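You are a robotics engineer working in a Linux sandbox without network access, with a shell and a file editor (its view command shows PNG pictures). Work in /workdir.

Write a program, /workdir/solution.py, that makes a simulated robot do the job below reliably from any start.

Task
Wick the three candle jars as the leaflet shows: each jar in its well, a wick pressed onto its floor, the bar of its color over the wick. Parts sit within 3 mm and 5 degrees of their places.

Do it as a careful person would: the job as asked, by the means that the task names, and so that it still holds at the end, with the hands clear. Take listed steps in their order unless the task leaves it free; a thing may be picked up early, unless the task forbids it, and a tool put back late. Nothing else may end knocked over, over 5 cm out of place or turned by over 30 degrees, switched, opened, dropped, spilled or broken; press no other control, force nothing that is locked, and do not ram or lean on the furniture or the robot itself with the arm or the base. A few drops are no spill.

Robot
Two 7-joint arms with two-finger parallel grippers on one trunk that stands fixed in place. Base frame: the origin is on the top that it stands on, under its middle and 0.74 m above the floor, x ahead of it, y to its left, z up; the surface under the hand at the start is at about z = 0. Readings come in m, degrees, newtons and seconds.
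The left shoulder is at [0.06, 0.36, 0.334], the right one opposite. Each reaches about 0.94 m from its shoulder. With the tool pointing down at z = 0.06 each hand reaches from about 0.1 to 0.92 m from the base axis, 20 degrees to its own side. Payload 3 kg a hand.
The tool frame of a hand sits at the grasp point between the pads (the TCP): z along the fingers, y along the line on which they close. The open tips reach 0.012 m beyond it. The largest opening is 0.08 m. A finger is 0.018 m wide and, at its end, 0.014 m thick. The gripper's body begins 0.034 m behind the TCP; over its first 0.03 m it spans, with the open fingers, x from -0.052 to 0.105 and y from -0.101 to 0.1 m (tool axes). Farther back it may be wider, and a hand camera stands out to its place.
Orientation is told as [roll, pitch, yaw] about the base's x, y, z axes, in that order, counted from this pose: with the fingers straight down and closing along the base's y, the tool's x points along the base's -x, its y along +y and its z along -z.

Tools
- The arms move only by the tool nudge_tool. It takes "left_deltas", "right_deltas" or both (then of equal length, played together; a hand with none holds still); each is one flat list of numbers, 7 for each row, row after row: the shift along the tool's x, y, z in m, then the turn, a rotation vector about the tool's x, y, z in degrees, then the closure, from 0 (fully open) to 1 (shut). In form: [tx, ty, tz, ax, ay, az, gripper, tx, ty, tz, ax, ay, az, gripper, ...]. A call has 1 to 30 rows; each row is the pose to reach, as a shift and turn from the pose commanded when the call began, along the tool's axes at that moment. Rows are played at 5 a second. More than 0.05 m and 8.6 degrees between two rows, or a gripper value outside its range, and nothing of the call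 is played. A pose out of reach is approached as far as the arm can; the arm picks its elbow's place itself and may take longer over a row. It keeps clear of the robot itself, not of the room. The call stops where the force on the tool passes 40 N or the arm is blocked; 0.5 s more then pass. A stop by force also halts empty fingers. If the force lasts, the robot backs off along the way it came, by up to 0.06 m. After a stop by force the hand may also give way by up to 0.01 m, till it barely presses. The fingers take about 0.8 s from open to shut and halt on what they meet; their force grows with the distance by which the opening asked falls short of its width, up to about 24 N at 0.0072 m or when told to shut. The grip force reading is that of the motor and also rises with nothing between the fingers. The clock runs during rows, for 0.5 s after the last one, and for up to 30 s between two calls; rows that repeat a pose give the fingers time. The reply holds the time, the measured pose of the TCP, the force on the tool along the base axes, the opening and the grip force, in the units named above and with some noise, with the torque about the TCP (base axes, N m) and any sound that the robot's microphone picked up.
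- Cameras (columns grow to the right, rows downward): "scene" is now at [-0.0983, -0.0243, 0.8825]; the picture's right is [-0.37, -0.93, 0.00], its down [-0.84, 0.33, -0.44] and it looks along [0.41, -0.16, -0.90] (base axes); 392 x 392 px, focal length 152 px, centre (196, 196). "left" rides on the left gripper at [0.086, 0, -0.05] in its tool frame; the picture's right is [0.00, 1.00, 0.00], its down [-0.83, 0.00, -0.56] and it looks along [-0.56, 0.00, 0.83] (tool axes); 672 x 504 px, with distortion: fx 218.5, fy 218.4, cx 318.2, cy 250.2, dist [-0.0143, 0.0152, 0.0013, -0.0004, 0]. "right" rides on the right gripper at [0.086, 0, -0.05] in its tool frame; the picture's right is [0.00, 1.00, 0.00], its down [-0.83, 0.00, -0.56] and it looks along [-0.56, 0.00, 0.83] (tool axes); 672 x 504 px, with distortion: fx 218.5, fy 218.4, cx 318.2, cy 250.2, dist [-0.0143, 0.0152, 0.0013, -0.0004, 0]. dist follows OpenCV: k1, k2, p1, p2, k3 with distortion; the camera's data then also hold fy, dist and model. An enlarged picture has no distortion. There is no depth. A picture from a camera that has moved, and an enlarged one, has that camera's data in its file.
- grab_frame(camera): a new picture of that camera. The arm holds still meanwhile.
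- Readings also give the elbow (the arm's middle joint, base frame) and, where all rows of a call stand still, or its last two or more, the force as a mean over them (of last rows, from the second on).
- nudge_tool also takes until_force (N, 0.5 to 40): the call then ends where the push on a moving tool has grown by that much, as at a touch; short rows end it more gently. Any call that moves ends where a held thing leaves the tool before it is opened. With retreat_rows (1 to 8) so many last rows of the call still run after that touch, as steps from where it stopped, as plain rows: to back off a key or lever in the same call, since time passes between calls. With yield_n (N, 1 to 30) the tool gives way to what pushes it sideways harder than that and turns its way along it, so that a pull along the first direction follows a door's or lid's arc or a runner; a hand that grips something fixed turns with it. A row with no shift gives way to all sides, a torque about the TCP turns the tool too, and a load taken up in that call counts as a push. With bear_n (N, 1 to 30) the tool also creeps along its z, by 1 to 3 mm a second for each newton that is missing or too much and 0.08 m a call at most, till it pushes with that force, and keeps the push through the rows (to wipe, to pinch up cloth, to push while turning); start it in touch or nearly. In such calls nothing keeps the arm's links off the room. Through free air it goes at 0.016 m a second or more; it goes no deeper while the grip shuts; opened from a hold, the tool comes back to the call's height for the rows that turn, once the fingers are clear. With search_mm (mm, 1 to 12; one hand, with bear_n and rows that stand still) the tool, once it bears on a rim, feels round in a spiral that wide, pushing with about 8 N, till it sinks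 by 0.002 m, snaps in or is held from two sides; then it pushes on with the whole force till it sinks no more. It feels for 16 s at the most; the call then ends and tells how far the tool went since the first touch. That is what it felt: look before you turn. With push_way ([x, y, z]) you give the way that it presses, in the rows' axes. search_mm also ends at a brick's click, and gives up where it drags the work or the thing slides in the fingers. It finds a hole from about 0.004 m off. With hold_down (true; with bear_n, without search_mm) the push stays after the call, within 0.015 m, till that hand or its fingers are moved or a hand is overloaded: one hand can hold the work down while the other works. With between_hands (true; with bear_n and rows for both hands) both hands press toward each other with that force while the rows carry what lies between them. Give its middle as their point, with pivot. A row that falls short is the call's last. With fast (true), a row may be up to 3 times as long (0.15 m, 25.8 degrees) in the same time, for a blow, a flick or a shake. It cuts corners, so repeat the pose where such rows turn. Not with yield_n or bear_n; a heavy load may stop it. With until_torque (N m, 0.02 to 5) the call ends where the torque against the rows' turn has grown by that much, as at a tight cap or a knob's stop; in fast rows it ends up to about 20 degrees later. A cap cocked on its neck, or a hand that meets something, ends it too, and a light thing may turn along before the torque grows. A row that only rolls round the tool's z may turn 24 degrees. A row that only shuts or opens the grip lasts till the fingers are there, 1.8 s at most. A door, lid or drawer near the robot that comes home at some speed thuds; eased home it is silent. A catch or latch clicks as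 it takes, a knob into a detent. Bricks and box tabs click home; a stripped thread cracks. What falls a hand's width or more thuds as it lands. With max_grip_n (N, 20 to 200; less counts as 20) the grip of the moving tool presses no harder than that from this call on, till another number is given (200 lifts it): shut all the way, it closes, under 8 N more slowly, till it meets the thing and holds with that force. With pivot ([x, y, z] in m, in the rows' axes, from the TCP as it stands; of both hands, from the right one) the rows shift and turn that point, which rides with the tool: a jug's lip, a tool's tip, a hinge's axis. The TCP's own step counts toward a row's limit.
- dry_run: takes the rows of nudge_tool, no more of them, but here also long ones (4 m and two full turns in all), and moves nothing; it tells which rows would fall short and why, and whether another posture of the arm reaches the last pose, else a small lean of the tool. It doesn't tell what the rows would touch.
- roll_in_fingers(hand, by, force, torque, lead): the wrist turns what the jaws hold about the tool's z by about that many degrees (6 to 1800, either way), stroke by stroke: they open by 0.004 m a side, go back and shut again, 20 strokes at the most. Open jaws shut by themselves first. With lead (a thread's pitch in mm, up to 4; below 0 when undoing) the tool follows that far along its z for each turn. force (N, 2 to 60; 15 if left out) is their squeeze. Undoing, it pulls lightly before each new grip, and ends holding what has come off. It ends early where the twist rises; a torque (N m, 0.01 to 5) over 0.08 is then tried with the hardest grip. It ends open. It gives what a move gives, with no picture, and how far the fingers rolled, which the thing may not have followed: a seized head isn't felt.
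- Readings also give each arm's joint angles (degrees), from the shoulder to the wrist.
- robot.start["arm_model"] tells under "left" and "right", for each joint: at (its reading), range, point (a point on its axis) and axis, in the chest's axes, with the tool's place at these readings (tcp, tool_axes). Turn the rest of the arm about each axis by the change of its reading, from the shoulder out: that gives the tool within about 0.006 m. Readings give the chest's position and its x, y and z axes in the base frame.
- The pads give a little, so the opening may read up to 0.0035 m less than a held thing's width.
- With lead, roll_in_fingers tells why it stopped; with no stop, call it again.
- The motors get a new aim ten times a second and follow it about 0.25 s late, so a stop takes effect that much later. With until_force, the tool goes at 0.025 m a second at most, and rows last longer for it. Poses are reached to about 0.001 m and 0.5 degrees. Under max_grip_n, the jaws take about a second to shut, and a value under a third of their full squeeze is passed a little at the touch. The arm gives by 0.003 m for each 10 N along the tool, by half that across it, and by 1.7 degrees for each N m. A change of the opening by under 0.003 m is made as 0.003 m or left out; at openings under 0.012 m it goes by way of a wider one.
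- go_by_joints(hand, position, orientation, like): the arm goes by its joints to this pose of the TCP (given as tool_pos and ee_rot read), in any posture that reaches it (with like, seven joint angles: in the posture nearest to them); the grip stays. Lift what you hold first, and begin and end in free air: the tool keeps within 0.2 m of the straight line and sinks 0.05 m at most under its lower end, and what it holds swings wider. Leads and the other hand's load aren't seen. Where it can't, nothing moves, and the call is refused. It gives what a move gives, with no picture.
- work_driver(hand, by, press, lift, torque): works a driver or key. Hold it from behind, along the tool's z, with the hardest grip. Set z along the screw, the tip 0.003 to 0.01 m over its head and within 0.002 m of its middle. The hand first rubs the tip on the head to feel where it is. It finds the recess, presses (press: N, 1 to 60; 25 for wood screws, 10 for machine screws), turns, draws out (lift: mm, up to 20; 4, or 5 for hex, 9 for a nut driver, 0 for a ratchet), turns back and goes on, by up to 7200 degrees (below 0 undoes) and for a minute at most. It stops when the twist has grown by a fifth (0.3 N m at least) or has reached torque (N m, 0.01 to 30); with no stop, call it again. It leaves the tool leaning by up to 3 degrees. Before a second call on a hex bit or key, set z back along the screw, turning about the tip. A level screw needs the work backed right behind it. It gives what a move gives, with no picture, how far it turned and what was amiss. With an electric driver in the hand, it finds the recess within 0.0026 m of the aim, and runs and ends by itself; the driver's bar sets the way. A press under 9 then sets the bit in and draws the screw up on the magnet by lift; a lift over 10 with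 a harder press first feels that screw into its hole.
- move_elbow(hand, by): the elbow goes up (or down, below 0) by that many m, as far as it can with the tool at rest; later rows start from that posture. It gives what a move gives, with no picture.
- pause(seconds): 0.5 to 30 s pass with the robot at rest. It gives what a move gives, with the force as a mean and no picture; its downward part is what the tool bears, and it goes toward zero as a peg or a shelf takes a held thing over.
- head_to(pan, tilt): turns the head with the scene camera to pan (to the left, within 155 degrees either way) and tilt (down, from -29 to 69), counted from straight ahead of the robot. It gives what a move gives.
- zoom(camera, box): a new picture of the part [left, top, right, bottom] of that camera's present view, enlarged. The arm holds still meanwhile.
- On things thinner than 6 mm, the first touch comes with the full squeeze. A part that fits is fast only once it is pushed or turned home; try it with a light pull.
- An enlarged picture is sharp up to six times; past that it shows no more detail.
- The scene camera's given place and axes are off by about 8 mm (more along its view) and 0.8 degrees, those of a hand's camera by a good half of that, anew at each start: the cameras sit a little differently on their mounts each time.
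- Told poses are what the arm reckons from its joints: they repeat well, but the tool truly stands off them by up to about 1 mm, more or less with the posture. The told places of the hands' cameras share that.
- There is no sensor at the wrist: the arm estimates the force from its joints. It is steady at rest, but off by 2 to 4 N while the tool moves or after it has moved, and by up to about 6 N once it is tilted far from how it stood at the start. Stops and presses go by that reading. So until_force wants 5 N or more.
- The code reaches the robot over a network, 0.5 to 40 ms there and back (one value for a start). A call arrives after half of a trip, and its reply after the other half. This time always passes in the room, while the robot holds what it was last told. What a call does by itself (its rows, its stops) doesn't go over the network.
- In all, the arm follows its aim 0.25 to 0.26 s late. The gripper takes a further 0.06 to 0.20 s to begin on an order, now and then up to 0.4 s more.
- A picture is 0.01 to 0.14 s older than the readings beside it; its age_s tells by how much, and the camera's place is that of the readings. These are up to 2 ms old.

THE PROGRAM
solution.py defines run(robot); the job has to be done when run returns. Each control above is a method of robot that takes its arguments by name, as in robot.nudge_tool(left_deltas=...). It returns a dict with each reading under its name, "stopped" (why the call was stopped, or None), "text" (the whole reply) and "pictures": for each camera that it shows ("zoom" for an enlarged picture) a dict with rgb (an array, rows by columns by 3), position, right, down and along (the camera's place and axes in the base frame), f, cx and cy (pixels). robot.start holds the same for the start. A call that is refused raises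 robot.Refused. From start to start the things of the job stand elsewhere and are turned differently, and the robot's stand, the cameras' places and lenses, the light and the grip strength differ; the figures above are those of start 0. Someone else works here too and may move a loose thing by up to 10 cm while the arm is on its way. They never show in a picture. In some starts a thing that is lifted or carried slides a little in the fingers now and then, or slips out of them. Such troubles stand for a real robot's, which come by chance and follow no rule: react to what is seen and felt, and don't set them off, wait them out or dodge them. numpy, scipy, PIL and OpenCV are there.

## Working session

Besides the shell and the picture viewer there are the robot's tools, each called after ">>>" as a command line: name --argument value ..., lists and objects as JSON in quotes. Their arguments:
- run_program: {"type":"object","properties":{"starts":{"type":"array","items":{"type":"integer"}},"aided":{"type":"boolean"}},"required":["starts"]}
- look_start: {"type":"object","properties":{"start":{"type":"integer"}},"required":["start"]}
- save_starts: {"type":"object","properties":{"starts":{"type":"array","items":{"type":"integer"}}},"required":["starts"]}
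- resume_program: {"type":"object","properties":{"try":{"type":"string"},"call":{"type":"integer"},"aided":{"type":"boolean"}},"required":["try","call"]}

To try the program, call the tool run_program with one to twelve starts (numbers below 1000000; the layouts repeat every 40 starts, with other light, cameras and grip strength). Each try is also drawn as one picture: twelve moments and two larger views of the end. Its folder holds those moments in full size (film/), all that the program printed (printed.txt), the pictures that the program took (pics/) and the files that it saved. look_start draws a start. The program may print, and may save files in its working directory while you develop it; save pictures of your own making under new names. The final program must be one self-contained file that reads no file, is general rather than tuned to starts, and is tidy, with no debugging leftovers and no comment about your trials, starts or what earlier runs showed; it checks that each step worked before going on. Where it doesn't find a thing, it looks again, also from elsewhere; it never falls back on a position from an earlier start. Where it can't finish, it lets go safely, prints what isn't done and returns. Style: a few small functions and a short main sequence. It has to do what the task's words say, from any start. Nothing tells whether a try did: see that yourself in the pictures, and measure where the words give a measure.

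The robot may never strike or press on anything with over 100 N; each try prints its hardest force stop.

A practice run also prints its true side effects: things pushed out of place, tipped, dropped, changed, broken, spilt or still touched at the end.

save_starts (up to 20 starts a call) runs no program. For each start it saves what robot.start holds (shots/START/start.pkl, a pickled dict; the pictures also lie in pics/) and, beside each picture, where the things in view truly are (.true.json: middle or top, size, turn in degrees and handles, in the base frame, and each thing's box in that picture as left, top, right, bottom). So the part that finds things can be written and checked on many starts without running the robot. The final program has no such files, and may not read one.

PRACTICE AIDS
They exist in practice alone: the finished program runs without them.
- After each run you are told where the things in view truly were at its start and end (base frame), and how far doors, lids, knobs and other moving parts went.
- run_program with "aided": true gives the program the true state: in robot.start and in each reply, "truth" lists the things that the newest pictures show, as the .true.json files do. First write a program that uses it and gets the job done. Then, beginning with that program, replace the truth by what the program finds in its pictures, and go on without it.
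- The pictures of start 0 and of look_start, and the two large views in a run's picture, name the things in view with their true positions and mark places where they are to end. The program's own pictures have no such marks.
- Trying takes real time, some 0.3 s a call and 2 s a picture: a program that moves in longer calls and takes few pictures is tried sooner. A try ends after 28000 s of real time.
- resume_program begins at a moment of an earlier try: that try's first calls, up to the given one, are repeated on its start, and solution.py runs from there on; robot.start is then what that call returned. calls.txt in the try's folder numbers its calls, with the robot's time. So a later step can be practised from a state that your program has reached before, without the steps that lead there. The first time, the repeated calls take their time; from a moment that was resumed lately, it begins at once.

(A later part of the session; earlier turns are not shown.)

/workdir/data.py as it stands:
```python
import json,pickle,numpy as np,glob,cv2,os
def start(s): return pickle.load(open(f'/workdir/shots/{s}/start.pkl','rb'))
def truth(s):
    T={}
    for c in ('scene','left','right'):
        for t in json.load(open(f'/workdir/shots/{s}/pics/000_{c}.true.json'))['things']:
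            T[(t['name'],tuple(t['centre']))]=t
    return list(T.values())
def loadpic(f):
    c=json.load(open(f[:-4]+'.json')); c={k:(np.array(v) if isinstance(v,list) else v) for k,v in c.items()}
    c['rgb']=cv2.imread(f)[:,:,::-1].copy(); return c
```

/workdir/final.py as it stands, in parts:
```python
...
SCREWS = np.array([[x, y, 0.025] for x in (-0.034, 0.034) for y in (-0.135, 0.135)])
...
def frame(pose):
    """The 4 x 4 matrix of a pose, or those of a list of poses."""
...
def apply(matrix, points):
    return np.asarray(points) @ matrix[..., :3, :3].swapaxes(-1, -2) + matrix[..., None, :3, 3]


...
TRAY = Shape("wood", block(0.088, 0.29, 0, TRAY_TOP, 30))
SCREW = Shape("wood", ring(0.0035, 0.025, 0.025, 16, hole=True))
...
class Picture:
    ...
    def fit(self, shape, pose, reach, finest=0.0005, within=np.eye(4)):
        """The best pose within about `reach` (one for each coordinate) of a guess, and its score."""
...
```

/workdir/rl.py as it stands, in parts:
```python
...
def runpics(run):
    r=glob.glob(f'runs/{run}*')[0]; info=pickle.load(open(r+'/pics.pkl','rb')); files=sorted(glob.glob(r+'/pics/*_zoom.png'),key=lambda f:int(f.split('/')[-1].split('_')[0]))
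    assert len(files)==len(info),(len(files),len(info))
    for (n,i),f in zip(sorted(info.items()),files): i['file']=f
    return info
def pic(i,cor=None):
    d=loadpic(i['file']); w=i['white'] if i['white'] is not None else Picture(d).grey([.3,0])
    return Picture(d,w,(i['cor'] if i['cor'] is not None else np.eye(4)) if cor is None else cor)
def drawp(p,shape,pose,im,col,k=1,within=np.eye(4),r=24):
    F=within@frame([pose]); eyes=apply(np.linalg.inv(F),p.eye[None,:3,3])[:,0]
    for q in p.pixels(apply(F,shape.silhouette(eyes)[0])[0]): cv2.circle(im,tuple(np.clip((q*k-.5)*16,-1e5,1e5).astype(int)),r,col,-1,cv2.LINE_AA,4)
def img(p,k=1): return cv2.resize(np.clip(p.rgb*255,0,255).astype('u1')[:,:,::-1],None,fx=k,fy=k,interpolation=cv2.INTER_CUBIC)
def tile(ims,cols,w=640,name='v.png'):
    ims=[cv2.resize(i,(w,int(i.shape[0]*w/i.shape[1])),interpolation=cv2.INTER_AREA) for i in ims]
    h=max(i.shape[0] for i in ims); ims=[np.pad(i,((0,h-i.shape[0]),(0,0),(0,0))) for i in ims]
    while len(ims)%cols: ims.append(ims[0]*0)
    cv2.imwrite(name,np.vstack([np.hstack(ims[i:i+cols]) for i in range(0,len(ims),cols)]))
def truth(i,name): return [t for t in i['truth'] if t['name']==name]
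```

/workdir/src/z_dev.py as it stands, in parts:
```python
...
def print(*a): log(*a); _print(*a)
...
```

View /workdir/v.png

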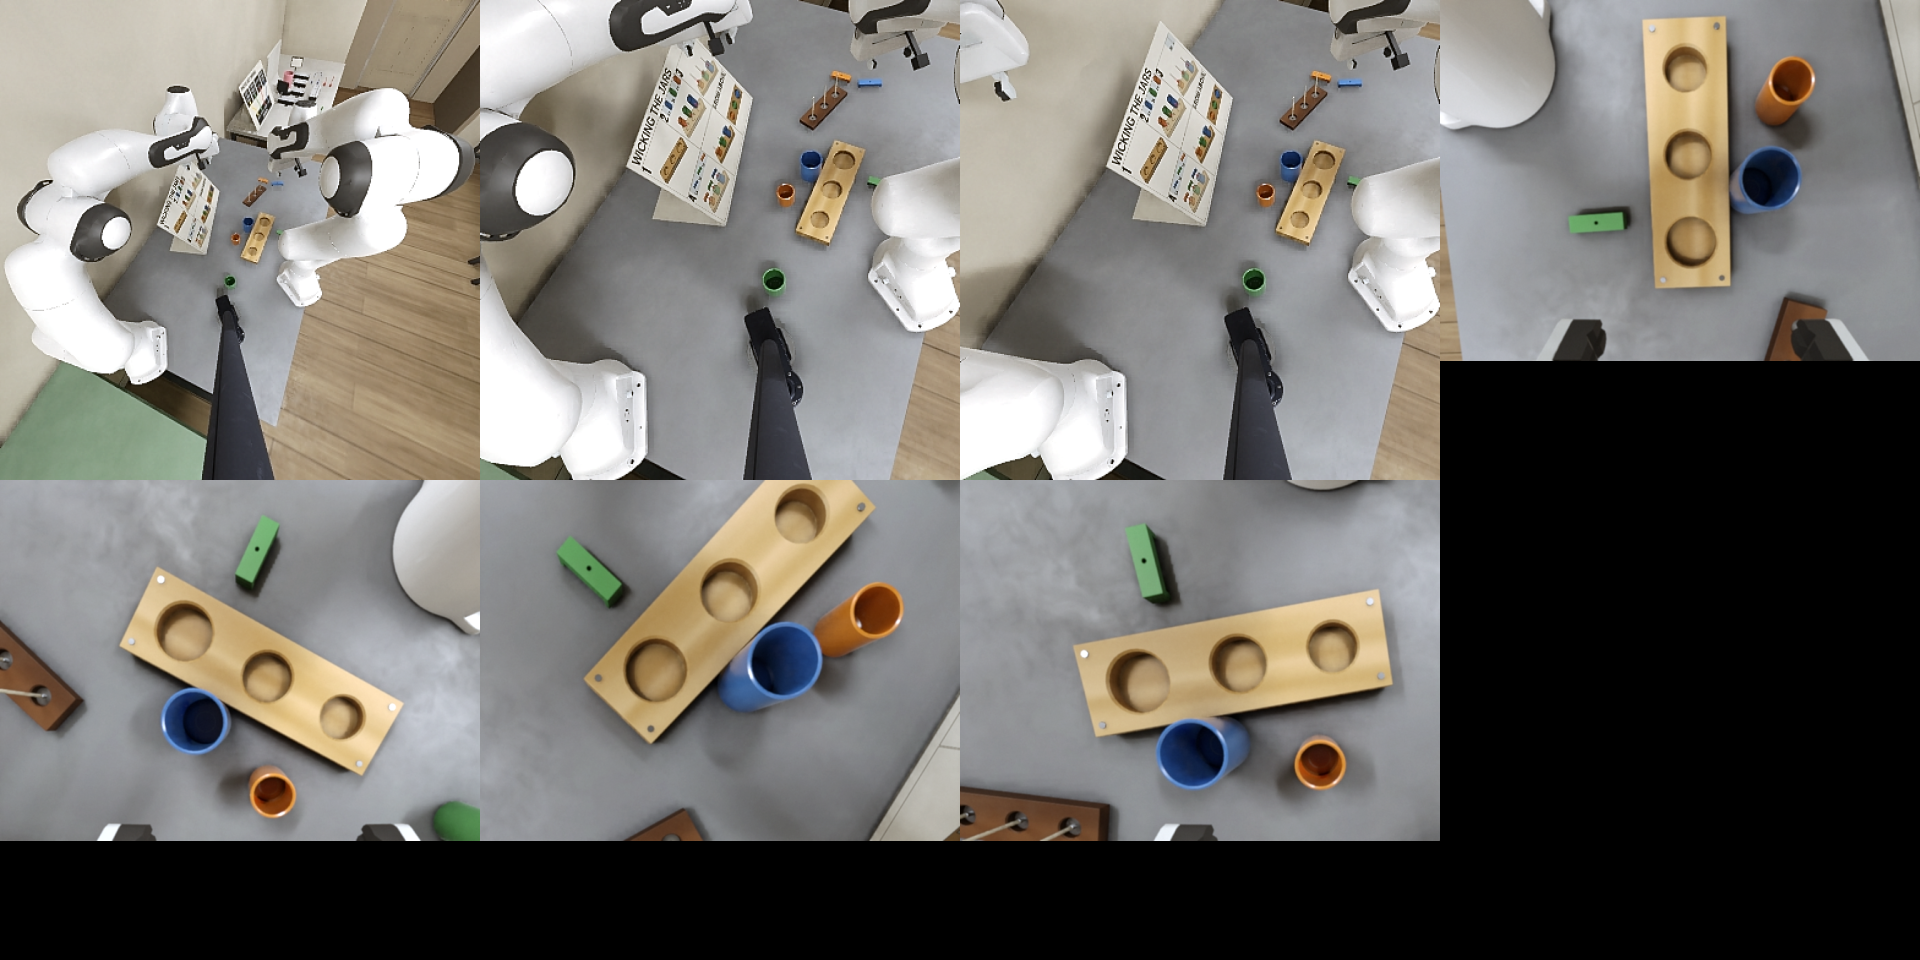

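```bash
cd /workdir && cat > t22.py <<'E'
from rl import *
I=runpics('015_start44')
tray0=np.array([ 0.3193, -0.2986,  0.    , 45.375 ,  0.    ])
ims=[]
p=pic(I[2]); im=img(p); drawp(p,TRAY,tray0,im,(0,0,255)); ims.append(im)
for k in (8,12,15,18):
    p=pic(I[k]); d=0.04
    tray,s=p.fit(TRAY,tray0,[d,d,0,150*d,0],0.001)
    im=img(p); drawp(p,TRAY,tray,im,(0,0,255)); 
    out=[]
    for screw in apply(frame(tray),SCREWS):
        pose,sc=p.fit(SCREW,[*screw[:2],0,0,0],[0.003,0.003,0,0,0],0.0003); out.append((np.round((pose[:2]-screw[:2])*1000,1),round(float(sc),2)))
        drawp(p,SCREW,pose,im,(255,0,0))
    print(k,tray,s,out); ims.append(im)
tile(ims,3,600)
E
python3 t22.py
```

```text
8 [ 0.3026 -0.2711  0.     45.0234  0.    ] 0.33973622 [(array([ 1.4, -4.4]), 0.01), (array([-4.3, -4.9]), 0.56), (array([-6.2, -0.7]), 0.02), (array([-1.5, -2.3]), 0.72)]
12 [ 0.2949 -0.2833  0.     42.7969  0.    ] 0.23674552 [(array([2.4, 2.8]), 0.01), (array([ 1.6, -1.4]), 0.02), (array([ 2.1, -0.1]), 0.02), (array([-5.5, -4.4]), 0.7)]
15 [ 0.2996 -0.2859  0.     45.3281  0.    ] 0.299697 [(array([-0.5,  1.4]), 0.71), (array([0., 0.]), 0.0), (array([3.3, 3.2]), 0.41), (array([-14. , -18.4]), 0.2)]
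18 [ 0.294  -0.2859  0.     45.2578  0.    ] 0.32936782 [(array([ 4.2, -0.9]), 0.01), (array([0.6, 0.1]), 0.56), (array([1.2, 2.4]), 0.02), (array([3.6, 2.5]), 0.73)]
```

View /workdir/v.png

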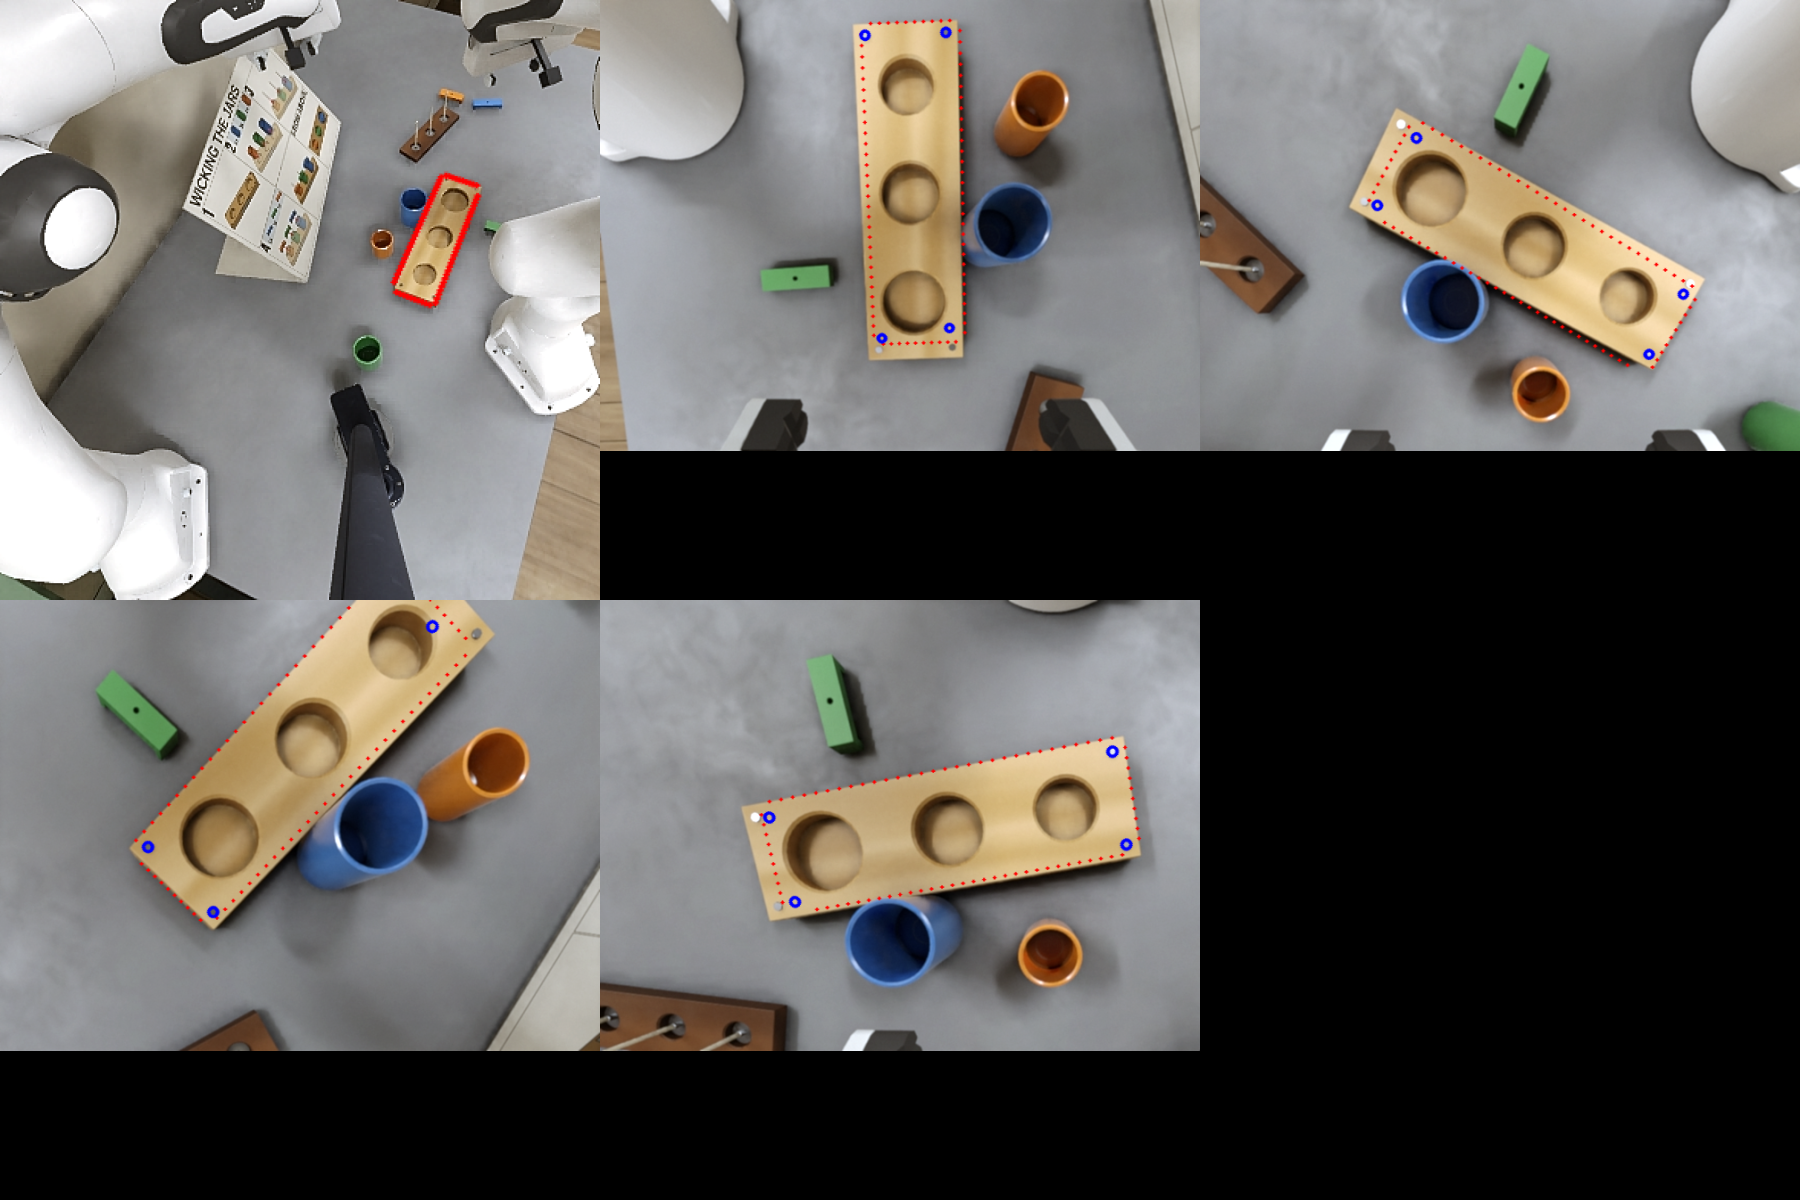

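```bash
cd /workdir && cat feas.py; cat drawl.py; grep -v dry runs/015_start20/log.txt | cut -c1-260 | sed -n '1,12p;60,200p' | tail -42
```

```text
from data import *
import sys,time
exec(open('final.py').read())
np.set_printoptions(precision=3,suppress=True,linewidth=200)
trays=pickle.load(open('trays.pkl','rb'))
class R: pass
def bench_of(s):
    r=R(); r.start=start(s); b=Bench(r); T=truth(s); N={t['name']:t for t in T}
    c,a=trays[s]; side='left' if c[1]>0 else 'right'; b.arm=Arm(r,side)
    b.tray=np.array([*c,0,a-90,0]); 
    if np.cos(np.radians(b.tray[3]))<0: b.tray[3]+=180
    b.tray[3]+=180
    t=N['leaflet']; L=frame([*t['centre'][:2],0,t['yaw']+90,0]); b.leaflet=pose_of(L@frame([-.0965,0,0,0,0]))
    def P(t): return np.array([*t['centre'][:2],0,t['yaw']+90,0])
    for j in b.jars: j.pose=P(N[j.colour+' candle jar'])
    for j in b.bars: j.pose=P(N[j.colour+' centering bar'])
    N.setdefault('wick holder',{6:dict(centre=[.161,-.042],yaw=-143),12:dict(centre=[.181,-.005],yaw=-145)}.get(s,dict(centre=[.6,.6],yaw=0)))
    b.holder.pose=P(N['wick holder'])
    for w,q in zip(b.wicks,sorted(apply(frame(b.holder.pose),SOCKETS),key=lambda q:apart(q,b.tray))): w.pose=np.r_[q,0,0]
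    return b
if __name__=='__main__':
  for s in range(40):
    try: b=bench_of(s)
    except KeyError as e: print(s,'missing',e); continue
    o=f'{s} '; b0=bench_of(s)
    for parts in (b.jars,b.wicks,b.bars):
        for _ in range(3):
            waiting=[p for p in parts if not p.done]
            res=[grips(b,p,p.grasps[0],b.home(p)) for p in waiting]; merits=[r[1] for r in res]
            i=np.argmax(np.minimum(merits,.007)) if parts is b.jars else 0; p=waiting[i]
            if merits[i]<.006:
                o+=f" {p.colour[0]}{p.kind[0]} {merits[i]*1000:.0f}"
                if p.kind=='bar': o+=f" late {[round(grips(b,p,g)[1]*1000) for g in p.grasps[1:]]} early {[round(grips(b0,b0.bars[b.bars.index(p)],g)[1]*1000) for g in p.grasps[1:]]}"
            p.pose=b.home(p); p.done=True
    print(o)
from feas import *
def drawb(b,lab,S=620):
    im=np.full((560,640,3),235,'u1'); sg=-b.arm.sign
    def px(p): p=np.asarray(p); return np.stack([320-(p[...,1]+0.25*sg)*S,480-p[...,0]*S],-1).round().astype(np.int32)
    def box(pose,hx,hy,r,col):
        q=apply(frame(np.r_[pose[:4],0]),[[hx,hy,0],[hx,-hy,0],[-hx,-hy,0],[-hx,hy,0]])
        cv2.fillConvexPoly(im,px(q),col); 
        if r: cv2.polylines(im,[px(q)],True,col,max(1,int(2*r*S)))
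    for o in ROBOT: box(np.array(o[0],float),*o[1:4],(150,150,150))
    box(pose_of(frame(b.leaflet)@frame([.076,0,0,0,0])),.076,.21,0,(255,255,255)); box(b.tray,.044,.145,0,(120,180,220)); box(b.holder.pose,.025,.085,0,(40,60,110))
    C=dict(orange=(0,130,255),green=(0,150,0),blue=(220,90,0))
    for t in b.jars+b.bars: box(t.pose,*t.footprint,C[t.colour])
    for t in b.jars: cv2.circle(im,tuple(px(b.home(t))),int(t.footprint[2]*S),C[t.colour],1)
    cv2.putText(im,lab,(5,25),0,.8,(0,0,0),2); return im
L=[int(a) for a in sys.argv[1:]]
ims=[drawb(bench_of(s),str(s)) for s in L]
while len(ims)%3: ims.append(ims[0]*0)
cv2.imwrite('v.png',np.vstack([np.hstack(ims[k:k+3]) for k in range(0,len(ims),3)]))
[5 5s] tray (array([ 0.2344, -0.1842,  0.    , 45.625 ,  0.    ]), np.float32(0.50946397)) leaflet (array([ 0.4106, -0.0187,  0.    , 44.    ,  0.    ]), np.float32(0.6276241))
[18 22s] calib [-0.0015 -0.0027  0.0001] [-0.2725 -0.0173  0.0483] tray [ 0.2345 -0.2183  0.     45.068   0.    ] leaflet [ 0.4107 -0.0528  0.     44.      0.    ] res mm [0.3 0.1 0.4 0.4 0.7 0.1 0.1 0.2 0.4 0.4 0.4 0.2 0.1 0.2 0.3 0.2]
[21 24s] survey [0.1568 0.001  0.22  ] orange jar e[-0.8 -0.8 -0.5] | green jar e[-0.4 -0.1 -0.5] | blue jar e[-1.  -1.  -0.5] | green bar e[-0.6 -0.5 -0.5]y-0.1
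[24 29s] survey [ 0.4476 -0.2199  0.22  ] orange wick e[ 0.1 -0.5 -0.8] | green wick e[ 0.1  0.1 -0.8] | blue wick e[ 0.3 -0.4 -0.8] | orange jar e[-0.4 -1.9 -0.5] | green jar e[-0.3 -0.2 -0.5] | orange bar e[-0.6  0.  -0.5]y-1.1 | green bar e[-0.1 -0.8 -0.5]y
[30 36s] calib [-0.0016 -0.0019  0.0004] [-0.1428 -0.0082  0.073 ] tray [ 0.2346 -0.2182  0.     45.0382  0.    ] leaflet [ 0.4108 -0.0527  0.     44.      0.    ] res mm [0.4 0.2 0.5 0.6 0.7 0.2 0.1 0.3 0.5 0.4 0.3 0.3 0.4 0.3 0.2 0.3 0.4 0.5 0.4 0.3 0.1 0.2]
[33 38s] tray [  0.2346  -0.2182   0.     225.0382   0.    ]
[42 48s] survey [ 0.2388 -0.0664  0.0957] orange jar e[-0.8 -0.6 -0.5]
[42 48s] grip orange jar [ 0.2392 -0.0646  0.036  60.     30.    ] polar [ 0.3455 58.7537  0.036   1.2463 30.    ] merit 0.013999782550495663
[48 56s] taken orange jar [ 0.2392 -0.0654  0.0291 59.9502  0.0005] score 0.89 e[-0.8 -1.4 28.6] w 0.0447 hold [  0.0181   0.      -0.0313   0.2595 -30.0997]
[51 58s] hold slide [ 0.0005 -0.0004  0.      0.     -0.5   ] score 0.85 e[-0.1 -0.2 -0.7] at [ 0.1674 -0.1512  0.076  59.6502 30.1   ]
[54 60s] hold slide [-0.  0.  0.  0.  0.] score 0.84 e[ 0.  -0.  -0.6] TILT 1 at [ 0.1665 -0.1509  0.0651 59.7015 30.5002]
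[57 65s]   nudge {'until_force': 6} [0.167, -0.1509, 0.0462] [-0.2, 30.5, 59.6] w 0.0447 F [0.2, -0.7, 1.0] [] the force on the tool changed by as much
[188 209s] hold slide [ 0.0006  0.0004 -0.001   0.      0.    ] score 0.85 e[ 1.   0.2 -3.1] at [ 0.2996 -0.2829  0.1141 15.2    29.4   ]
[192 214s]   nudge {'until_force': 6} [0.2999, -0.2831, 0.1008] [0.0, 29.4, 14.7] w 0.0025 F [1.3, -2.0, 1.5] [] the force on the tool changed by as much
[193 215s]   nudge {'until_force': 10} [0.3002, -0.2829, 0.0996] [0.0, 29.4, 14.8] w 0.0025 F [1.3, -1.2, 1.1] ['heard: snap'] the force on the tool changed by as much
[193 215s] seated, off mm [ 0.9  0.4 -1.8]
[196 217s] HOME blue wick off mm [0.4 0.1 0.  0. ] score 0.74 e[-0.8 -0.1 -0.8]
[199 221s] survey [ 0.6568 -0.2859  0.078 ] orange bar e[-1.   0.2 -0.5]y0.2
[199 221s] grip orange bar [  0.6569  -0.2865   0.018  317.25    30.    ] polar [  0.6014   7.0168   0.018  -49.7668  30.    ] merit 0.013661637604450674
[206 230s] taken orange bar [  0.6535  -0.2836   0.0298 136.9189   0.2002] score 0.95 e[-1.5  0.4 29.3]y-0.1 w 0.0579 hold [   0.0054    0.       -0.0177 -179.854    30.1012]
[210 236s] hold slide [-0.0006  0.     -0.001   0.      0.    ] score 0.92 e[-0.5  0.2 -1. ]y0.0 at [ 0.17   -0.1462  0.1435 45.1009 30.3002]
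[213 239s] hold slide [0.0002 0.     0.     0.     0.    ] score 0.91 e[-0.2 -0.8 -0.4]y-0.1 at [ 0.1705 -0.1482  0.1331 44.95   30.    ]
[218 246s]   nudge {'until_force': 6} [0.1702, -0.1483, 0.0676] [0.0, 30.0, 45.0] w 0.0579 F [0.9, -0.4, 1.9] [] the force on the tool changed by as much
[218 246s] seated, off mm [ 0.2  0.1 -0.4]
[221 249s] HOME orange bar off mm [ 0.6 -0.6  0.  -0.3] score 0.91 e[-0.  -0.6 -0.5]y-0.2
[223 252s] attempt open green bar 0.001
[225 254s] attempt open green bar -0.001
[227 256s] attempt open green bar -0.003
[229 258s] attempt open green bar -0.003
[231 261s] attempt open green bar -0.003
[233 263s] attempt open green bar -0.003
[235 265s] attempt open green bar -0.003
[237 267s] attempt open green bar -0.003
[239 270s] attempt open green bar -0.003
[241 272s] attempt open green bar -0.003
[243 275s] attempt open green bar -0.003
[245 277s] attempt open green bar -0.003
[247 279s] attempt open green bar -0.003
[249 281s] attempt open green bar -0.003
[251 283s] attempt open green bar -0.003
[251 283s] Stopped: too many mishaps. Not done: green bar, blue bar
[253 284s] end real 592 s, cpu 43 s
```

```bash
cd /workdir && cat > t23.py <<'E'
from rl import *
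I=runpics('015_start52')
ks=[k for k in I if k>86][:3]
ims=[img(pic(I[k])) for k in ks]
print(ks,[truth(I[k],'blue candle jar') for k in ks])
I=runpics('015_start45')
ks=[50,53,56]
ims+=[img(pic(I[k])) for k in ks]
print(ks,[truth(I[k],'green candle jar') for k in ks])
tile(ims,3,620)
E
python3 t23.py
```

```text
[91, 95, 98] [[{'name': 'blue candle jar', 'centre': [0.375, 0.51, 0.029], 'size': [0.057, 0.057, 0.07], 'yaw': -157.0, 'tilt': 90, 'foot_top_z': [-0.003, 0.06]}], [{'name': 'blue candle jar', 'centre': [0.375, 0.51, 0.029], 'size': [0.057, 0.057, 0.07], 'yaw': -157.0, 'tilt': 90, 'foot_top_z': [-0.003, 0.06]}], [{'name': 'blue candle jar', 'centre': [0.375, 0.51, 0.029], 'size': [0.057, 0.057, 0.07], 'yaw': -157.0, 'tilt': 90, 'foot_top_z': [-0.003, 0.06]}]]
[50, 53, 56] [[{'name': 'green candle jar', 'centre': [0.237, -0.199, 0.053], 'size': [0.051, 0.051, 0.058], 'yaw': -35.0, 'tilt': 12, 'foot_top_z': [0.019, 0.088]}], [{'name': 'green candle jar', 'centre': [0.237, -0.199, 0.053], 'size': [0.051, 0.051, 0.058], 'yaw': -35.0, 'tilt': 12, 'foot_top_z': [0.019, 0.088]}], [{'name': 'green candle jar', 'centre': [0.237, -0.199, 0.053], 'size': [0.051, 0.051, 0.058], 'yaw': -35.0, 'tilt': 12, 'foot_top_z': [0.019, 0.088]}]]
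```

View /workdir/v.png

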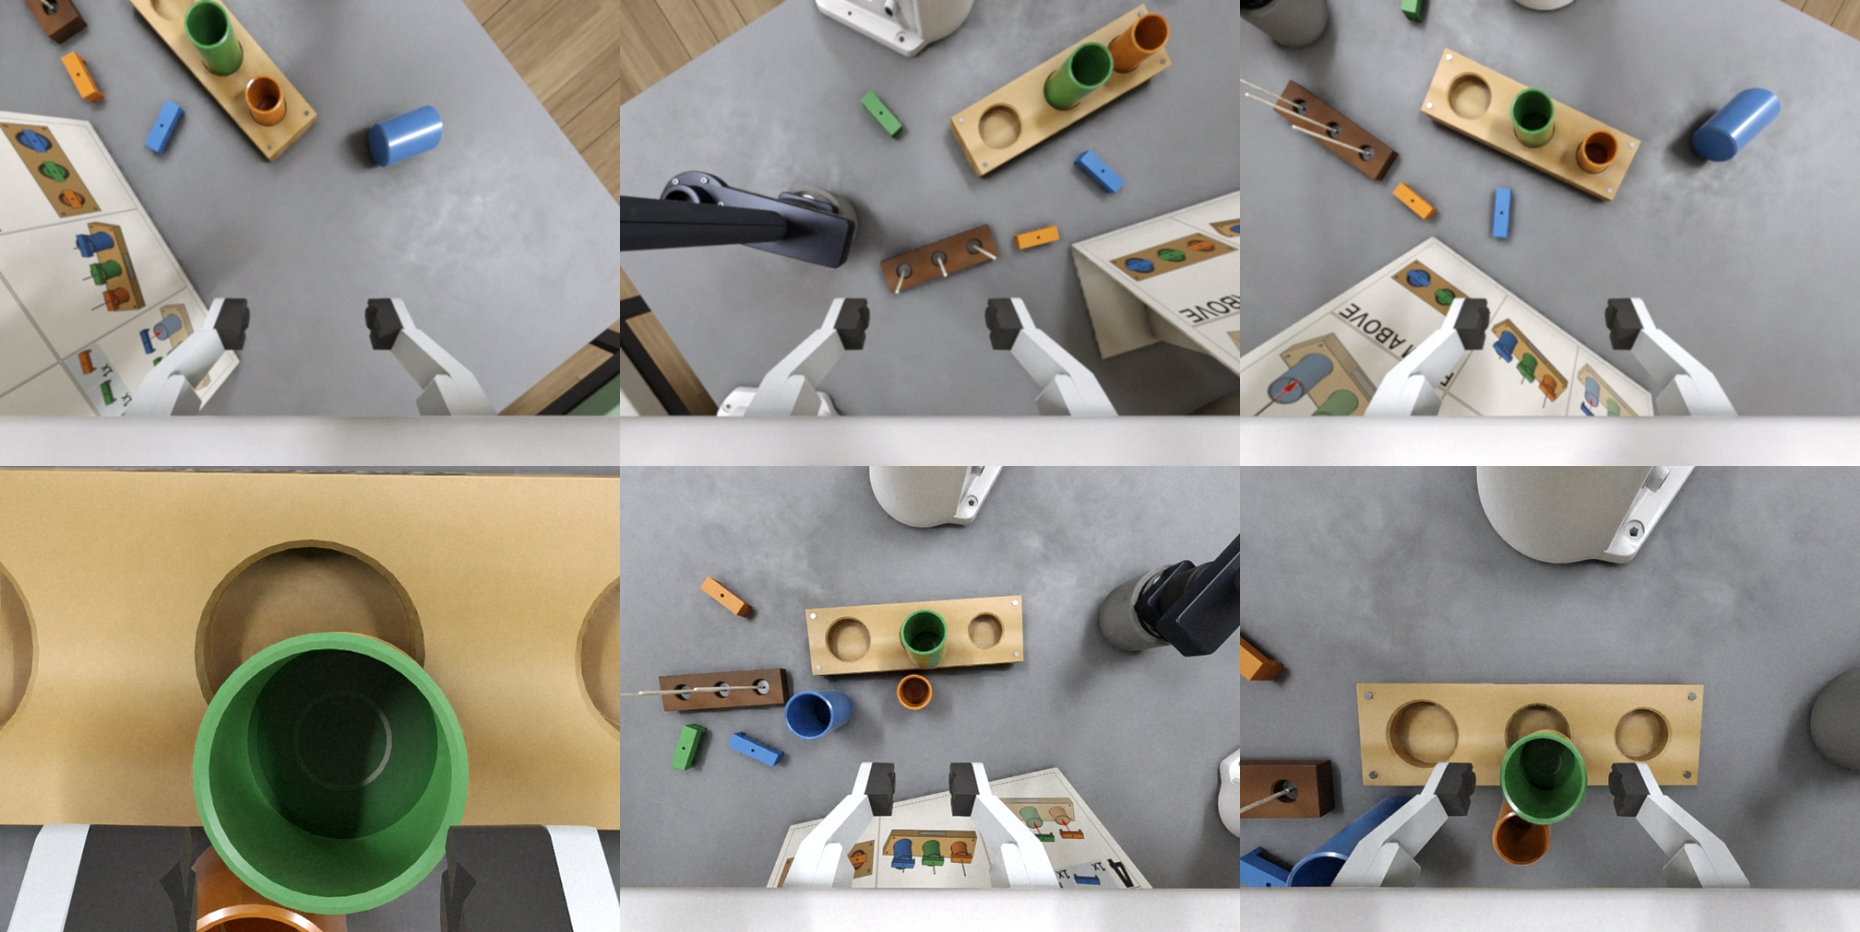

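```bash
cd /workdir && sed -n '7,16p' runs/015_start20/log.txt | cut -c1-260; echo; grep -h "grip green bar\|made room\|grip orange bar" runs/015_start*/log.txt | cut -c1-200 | head -30; head -3 runs/015_start36/log.txt | cut -c1-200; ls runs/014_start5; tail -20 runs/014_start5/printed.txt | cut -c1-200; python3 -c "
import pickle,numpy as np
t=pickle.load(open('trays.pkl','rb'))
for k in t: print(k,np.round(t[k][0],3),round(t[k][1],1),end='; ')
"; python3 feas.py; python3 drawl.py 5 20 36 13 12 23
```

```text
[34 38s]   dry right hand would fall short: row 17 (row 17: the arm would meet the robot's body; short by 0.053 m and 0.0 degrees; another posture of the arm reaches the last pose)
[35 38s]   dry right hand would fall short: row 16, 17 (row 16: the arm would meet the robot's body; short by 0.009 m and 0.0 degrees; another posture of the arm reaches the last pose)
[36 38s]   dry right hand would fall short: row 17 (row 17: the arm would meet the robot's body; short by 0.053 m and 0.0 degrees; another posture of the arm reaches the last pose)
[37 38s]   dry right hand would fall short: row 16, 17 (row 16: the arm would meet the robot's body; short by 0.009 m and 0.0 degrees; another posture of the arm reaches the last pose)
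[42 48s] survey [ 0.2388 -0.0664  0.0957] orange jar e[-0.8 -0.6 -0.5]
[42 48s] grip orange jar [ 0.2392 -0.0646  0.036  60.     30.    ] polar [ 0.3455 58.7537  0.036   1.2463 30.    ] merit 0.013999782550495663
[48 56s] taken orange jar [ 0.2392 -0.0654  0.0291 59.9502  0.0005] score 0.89 e[-0.8 -1.4 28.6] w 0.0447 hold [  0.0181   0.      -0.0313   0.2595 -30.0997]
[51 58s] hold slide [ 0.0005 -0.0004  0.      0.     -0.5   ] score 0.85 e[-0.1 -0.2 -0.7] at [ 0.1674 -0.1512  0.076  59.6502 30.1   ]
[54 60s] hold slide [-0.  0.  0.  0.  0.] score 0.84 e[ 0.  -0.  -0.6] TILT 1 at [ 0.1665 -0.1509  0.0651 59.7015 30.5002]
[57 65s]   nudge {'until_force': 6} [0.167, -0.1509, 0.0462] [-0.2, 30.5, 59.6] w 0.0447 F [0.2, -0.7, 1.0] [] the force on the tool changed by as much

[199 221s] grip orange bar [  0.6569  -0.2865   0.018  317.25    30.    ] polar [  0.6014   7.0168   0.018  -49.7668  30.    ] merit 0.013661637604450674
[168 197s] grip orange bar [  0.6878  -0.307    0.018  314.9219  39.    ] polar [  0.63     4.8267   0.018  -49.9048  39.    ] merit 0.012704013651301263
[190 228s] grip green bar [ 0.4922 -0.2463  0.018  45.5156 30.    ] polar [ 0.4469 14.7335  0.018  30.7821 30.    ] merit 0.007783499007221846
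[243 236s] grip orange bar [  0.0573  -0.1504   0.018  319.7656  15.    ] polar [  0.5105 -90.3022   0.018   50.0678  15.    ] merit 0.007893210437165647
[256 253s] made room [  0.2817  -0.1379   0.     159.       0.    ]
[259 254s] grip orange bar [  0.2867  -0.1387   0.018  338.8594  30.    ] polar [  0.5478 -65.5516   0.018   44.4109  30.    ] merit 0.013729214526999246
[282 285s] grip green bar [  0.2131  -0.1514   0.018  332.7188  30.    ] polar [  0.5338 -73.3317   0.018   46.0505  30.    ] merit 0.01370927482278725
[167 192s] grip orange bar [ 0.4673 -0.2944  0.018  18.5625 30.    ] polar [ 0.4126  9.1514  0.018   9.4111 30.    ] merit 0.009400639229669033
[192 222s] grip green bar [ 0.5164 -0.2419  0.018  89.625  30.    ] polar [ 0.4714 14.5111  0.018  75.1139 30.    ] merit 0.013252293523788932
[204 237s] made room [  0.5246  -0.2612   0.     -33.       0.    ]
[207 241s] grip green bar [  0.5288  -0.2616   0.018  -32.6094  30.    ] polar [  0.479   11.8514   0.018  -44.4608  30.    ] merit 0.013728617737980975
[173 207s] grip orange bar [  0.558   -0.2501   0.018  431.7188  15.    ] polar [ 0.51   12.449   0.018  59.2698 15.    ] merit 0.012333399321828921
[185 224s] made room [ 0.5246 -0.2612  0.     57.      0.    ]
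[188 228s] grip orange bar [ 0.5271 -0.2573  0.018  56.75   30.    ] polar [ 0.4782 12.3963  0.018  44.3537 30.    ] merit 0.013729898371425624
[210 258s] grip green bar [ 0.7011 -0.5622  0.018   9.5312 30.    ] polar [  0.6723 -17.5052   0.018   27.0365  30.    ] merit 0.01180650509907651
[192 221s] grip orange bar [ 0.4937 -0.2862  0.018  51.0781 30.    ] polar [ 0.4399  9.6571  0.018  41.421  30.    ] merit 0.004353509956223332
[214 249s] grip green bar [  0.4629  -0.2262   0.018  308.75    30.    ] polar [  0.4246  18.3728   0.018  -69.6228  30.    ] merit 0.0060988702433243235
[186 216s] grip orange bar [  0.2856  -0.1674   0.018  242.4062  30.    ] polar [  0.5736 -66.8446   0.018  -50.7492  30.    ] merit 0.013648486328965943
[207 234s] grip orange bar [  0.2857  -0.1653   0.018  242.6562  30.    ] polar [  0.5717 -66.7514   0.018  -50.5924  30.    ] merit 0.01365060081344054
[219 249s] made room [ 0.2817 -0.1379  0.     69.      0.    ]
[222 250s] grip orange bar [  0.2797  -0.142    0.018  248.6406  30.    ] polar [  0.5479 -66.3673   0.018  -44.9921  30.    ] merit 0.013722222774291857
[243 268s] grip orange bar [  0.2746  -0.1379   0.018  247.3906  30.    ] polar [  0.5422 -66.6821   0.018  -45.9273  30.    ] merit 0.013710795747649397
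[255 283s] made room [ 0.2817 -0.1379  0.     69.      0.    ]
[258 284s] grip orange bar [  0.279   -0.1422   0.018  248.7031  30.    ] polar [  0.5478 -66.4377   0.018  -44.8592  30.    ] merit 0.013723829232294147
[279 301s] grip orange bar [  0.2799  -0.1396   0.018  248.5469  30.    ] polar [  0.5459 -66.2475   0.018  -45.2056  30.    ] merit 0.013719632386504175
[291 316s] made room [ 0.2817 -0.1379  0.     69.      0.    ]
[294 317s] grip orange bar [  0.2795  -0.1426   0.018  249.0469  30.    ] polar [  0.5484 -66.4067   0.018  -44.5464  30.    ] merit 0.013727591823235907
[315 335s] grip orange bar [  0.2801  -0.1407   0.018  248.9062  30.    ] polar [  0.547  -66.2704   0.018  -44.8233  30.    ] merit 0.01372426145133003
[327 350s] made room [ 0.2817 -0.1379  0.     69.      0.    ]
[330 351s] grip orange bar [  0.2794  -0.1421   0.018  248.9531  30.    ] polar [  0.5479 -66.3965   0.018  -44.6503  30.    ] merit 0.013726344513113897
[5 5s] tray (array([ 0.3132, -0.2924,  0.    , 44.875 ,  0.    ]), np.float32(0.47501191)) leaflet (array([ 0.485 , -0.1294,  0.    , 45.75  ,  0.    ]), np.float32(0.60817575))
[18 23s] calib [0.0008 0.     0.0094] [-0.0764 -0.1481  0.0632] tray [ 0.3058 -0.2876  0.     45.0852  0.    ] leaflet [ 0.4777 -0.1246  0.     45.75    0.    ] res mm [0.2 0.1 0.2 0.1 0.2 0.1 0.2]
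[21 26s] survey [0.1564 0.0009 0.2201] orange jar e[ 0.1 -0.  -0.5] | green jar e[ 0.5  0.3 -0.5] | blue jar e[ 0.3  0.7 -0.5] | green bar e[ 0.2  0.6 -0.5]y-0.6
calls.txt
film
film.png
pics
pics.pkl
printed.txt
solution.py
[282 288s] survey [ 0.3914 -0.2442  0.1202] orange jar e[-1.3 -0.4 -0.5] | orange bar e[-0.9  0.3 -0.5]y-0.1 | green bar e[-1.7  1.  -0.5]y1.0
[285 291s] survey [ 0.4989 -0.2075  0.2205] orange jar e[-2.6 -2.2 -0.5] | blue jar e[-1.3 -0.1 -0.5] | orange bar e[-0.1  0.3 -0.5]y0.1 | green bar e[-0.7  0.5 -0.5]y0.5 | blue bar e[-0.5  0.9 -0.5]y
[288 294s] survey [ 0.392  -0.244   0.1197] orange jar e[-0.9 -0.3 -0.5] | orange bar e[-0.7  0.2 -0.5]y-0.1 | green bar e[-1.1  0.6 -0.5]y0.8
[291 297s] survey [ 0.4988 -0.2065  0.2204] orange jar e[ 0.6 -3.4 -0.5] | blue jar e[-1.5  0.1 -0.5] | orange bar e[-0.4  0.3 -0.5]y0.2 | green bar e[-0.4  0.8 -0.5]y0.8 | blue bar e[-0.6  1.1 -0.5]y
Trying again: the blue jar does not keep its place.
[295 300s] survey [ 0.4989 -0.2068  0.2195] orange jar e[ 0.8 -3.7 -0.5] | blue jar e[-1.5 -0.3 -0.5] | orange bar e[-0.5 -0.1 -0.5]y0.3 | green bar e[-0.6  0.5 -0.5]y0.6 | blue bar e[-0.7  0.6 -0.5]y
[298 304s] survey [ 0.391  -0.2443  0.1204] orange jar e[-1.1 -0.2 -0.5] | orange bar e[-0.7  0.1 -0.5]y-0.1 | green bar e[-1.2  0.9 -0.5]y1.2
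[301 307s] survey [ 0.498  -0.2067  0.2201] orange jar e[-2.9 -2.  -0.5] | blue jar e[-1.3 -0.1 -0.5] | orange bar e[ 0.   0.1 -0.5]y0.0 | green bar e[-0.2  0.6 -0.5]y0.5 | blue bar e[-0.4  0.9 -0.5]y
[304 310s] survey [ 0.3914 -0.2443  0.1205] orange jar e[-1.4 -0.2 -0.5] | orange bar e[-0.9  0.1 -0.5]y-0.3 | green bar e[-1.3  0.9 -0.5]y1.5
[307 313s] survey [ 0.4994 -0.2064  0.22  ] orange jar e[-2.9 -2.1 -0.5] | blue jar e[-1.4 -0.1 -0.5] | orange bar e[-0.2  0.3 -0.5]y0.6 | green bar e[-0.9  0.5 -0.5]y0.7 | blue bar e[-0.6  0.9 -0.5]y
[310 316s] survey [ 0.3912 -0.2435  0.1204] orange jar e[-1.2 -0.6 -0.5] | orange bar e[-0.9  0.1 -0.5]y-0.2 | green bar e[-1.2  0.6 -0.5]y1.0
[313 319s] survey [ 0.4991 -0.2071  0.2195] orange jar e[-2.9 -2.1 -0.5] | blue jar e[-1.4 -0.2 -0.5] | orange bar e[-0.2  0.1 -0.5]y0.5 | green bar e[-0.5  0.4 -0.5]y0.2 | blue bar e[-0.5  0.8 -0.5]y
[316 322s] survey [ 0.3916 -0.2438  0.1202] orange jar e[-1.  -0.3 -0.5] | orange bar e[-0.8  0.3 -0.5]y-0.5 | green bar e[-1.4  1.  -0.5]y1.2
[319 325s] survey [ 0.4987 -0.2077  0.2202] orange jar e[-2.9 -2.  -0.5] | blue jar e[-1.3 -0.1 -0.5] | orange bar e[-0.1  0.3 -0.5]y0.6 | green bar e[-0.6  0.6 -0.5]y0.7 | blue bar e[-0.5  1.  -0.5]y
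[322 328s] survey [ 0.3916 -0.2439  0.1197] orange jar e[-1.  -0.4 -0.5] | orange bar e[-0.8  0.3 -0.5]y-0.1 | green bar e[-1.6  0.9 -0.5]y1.2
[325 330s] survey [ 0.499  -0.2069  0.2202] orange jar e[-2.9 -1.9 -0.5] | blue jar e[-1.3 -0.1 -0.5] | orange bar e[-0.1 -0.  -0.5]y0.3 | green bar e[-0.5  0.4 -0.5]y0.2 | blue bar e[-0.3  0.8 -0.5]y
Trying again: the blue jar does not keep its place.
[329 334s] survey [ 0.4984 -0.2068  0.2201] orange jar e[-2.6 -2.1 -0.5] | blue jar e[-1.4 -0.2 -0.5] | orange bar e[-0.1 -0.  -0.5]y0.3 | green bar e[-0.5  0.4 -0.5]y0.5 | blue bar e[-0.4  1.  -0.5]y
Stopped: too many mishaps. Not done: orange jar, blue jar, orange wick, green wick, blue wick, orange bar, green bar, blue bar
[330 336s] end real 774 s, cpu 82 s
0 [ 0.308 -0.294] -46.2; 1 [0.288 0.245] 43.6; 2 [ 0.308 -0.285] -46.4; 3 [ 0.285 -0.283] -47.0; 4 [ 0.306 -0.289] -46.7; 5 [ 0.238 -0.199] -46.5; 6 [0.272 0.268] 45.0; 7 [ 0.32  -0.293] -48.0; 8 [ 0.307 -0.272] -46.5; 9 [ 0.328 -0.282] -46.4; 10 [ 0.301 -0.292] -49.0; 11 [ 0.29  -0.288] -45.9; 12 [0.272 0.257] 42.0; 13 [0.272 0.258] 45.4; 14 [ 0.3   -0.295] -48.6; 15 [ 0.317 -0.279] -45.5; 16 [ 0.254 -0.231] -47.4; 17 [0.276 0.251] 43.2; 18 [ 0.296 -0.291] -45.5; 19 [ 0.291 -0.288] -48.5; 20 [ 0.236 -0.192] -48.2; 21 [ 0.309 -0.299] -47.4; 22 [ 0.304 -0.285] -48.0; 23 [0.269 0.251] 43.2; 24 [ 0.238 -0.212] -48.0; 25 [ 0.306 -0.299] -45.4; 26 [ 0.293 -0.287] -48.4; 27 [ 0.294 -0.289] -49.9; 28 [ 0.231 -0.222] -50.4; 29 [ 0.32  -0.277] -46.7; 30 [ 0.303 -0.29 ] -48.2; 31 [ 0.307 -0.282] -46.8; 32 [ 0.302 -0.306] -47.8; 33 [ 0.296 -0.28 ] -47.8; 34 [0.282 0.241] 44.5; 35 [ 0.294 -0.281] -49.0; 36 [ 0.306 -0.29 ] -47.1; 37 [ 0.302 -0.298] -46.9; 38 [ 0.232 -0.229] -48.1; 39 [ 0.279 -0.242] -47.6; 0  gb -3 late [5, 13, 13] early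 [10, 12, 13]
1  ob -3 late [13, 14, 14] early [13, 14, 14] gb -6 late [-3, 10, 7] early [-3, 10, 7] bb 1 late [0, 14, 14] early [0, 10, 14]
2 
3 
4  ob 5 late [4, 10, 9] early [4, 10, 9] gb -17 late [-18, 9, 12] early [0, 10, 12]
5  oj 5 gb 5 late [4, 14, 14] early [-1, 14, 14]
6  ob -2 late [8, 11, 7] early [-1, 2, 5]
7 
8  ob 6 late [10, 13, 12] early [7, 12, 12]
9  gb 3 late [12, 13, 14] early [12, 13, 14]
10 
11  ob 5 late [8, 12, 14] early [8, 12, 12]
12  ob -3 late [9, 12, 12] early [-2, 12, 11] gb -19 late [-21, 10, 9] early [-21, 12, 9] bb 1 late [4, 14, 14] early [6, 0, 14]
13  bb 1 late [0, -5, 0] early [0, -5, -1]
14 
15  bb 6 late [4, -1, -2] early [-10, 0, 0]
16 
17  ob -9 late [-4, 14, 14] early [1, 13, 14] gb -10 late [8, 10, 4] early [8, 10, 4]
18 
19 
20  gb -8 late [-10, -8, 0] early [0, 7, 9]
21  ob 1 late [12, 14, 14] early [12, 14, 14]
22 
23  ob -10 late [2, 11, 10] early [6, 11, 11]
24  gb -38 late [-3, 14, 13] early [-3, 14, 13]
25  ob 4 late [3, 13, 13] early [11, 10, 13]
26 
27  gb -34 late [11, 13, 13] early [11, 13, 13] bb -1 late [1, 13, 14] early [0, 13, 11]
28 
29  gb 0 late [-3, 14, 14] early [0, 14, 14] bb -2 late [1, 13, 14] early [1, 11, 14]
30  ob -6 late [-8, 14, 14] early [0, 2, 9]
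31 
32 
33  bb -11 late [5, 13, 14] early [13, 13, 14]
34  gb -14 late [-17, 7, 13] early [-17, 7, 13]
35  ob 1 late [12, -4, 13] early [12, -4, 6] bb -2 late [2, 13, 13] early [2, 13, 13]
36  ob -2 late [-4, -4, -3] early [-4, -4, -3]
37 
38  bb -2 late [-2, 14, 13] early [-2, 11, 13]
39 
```

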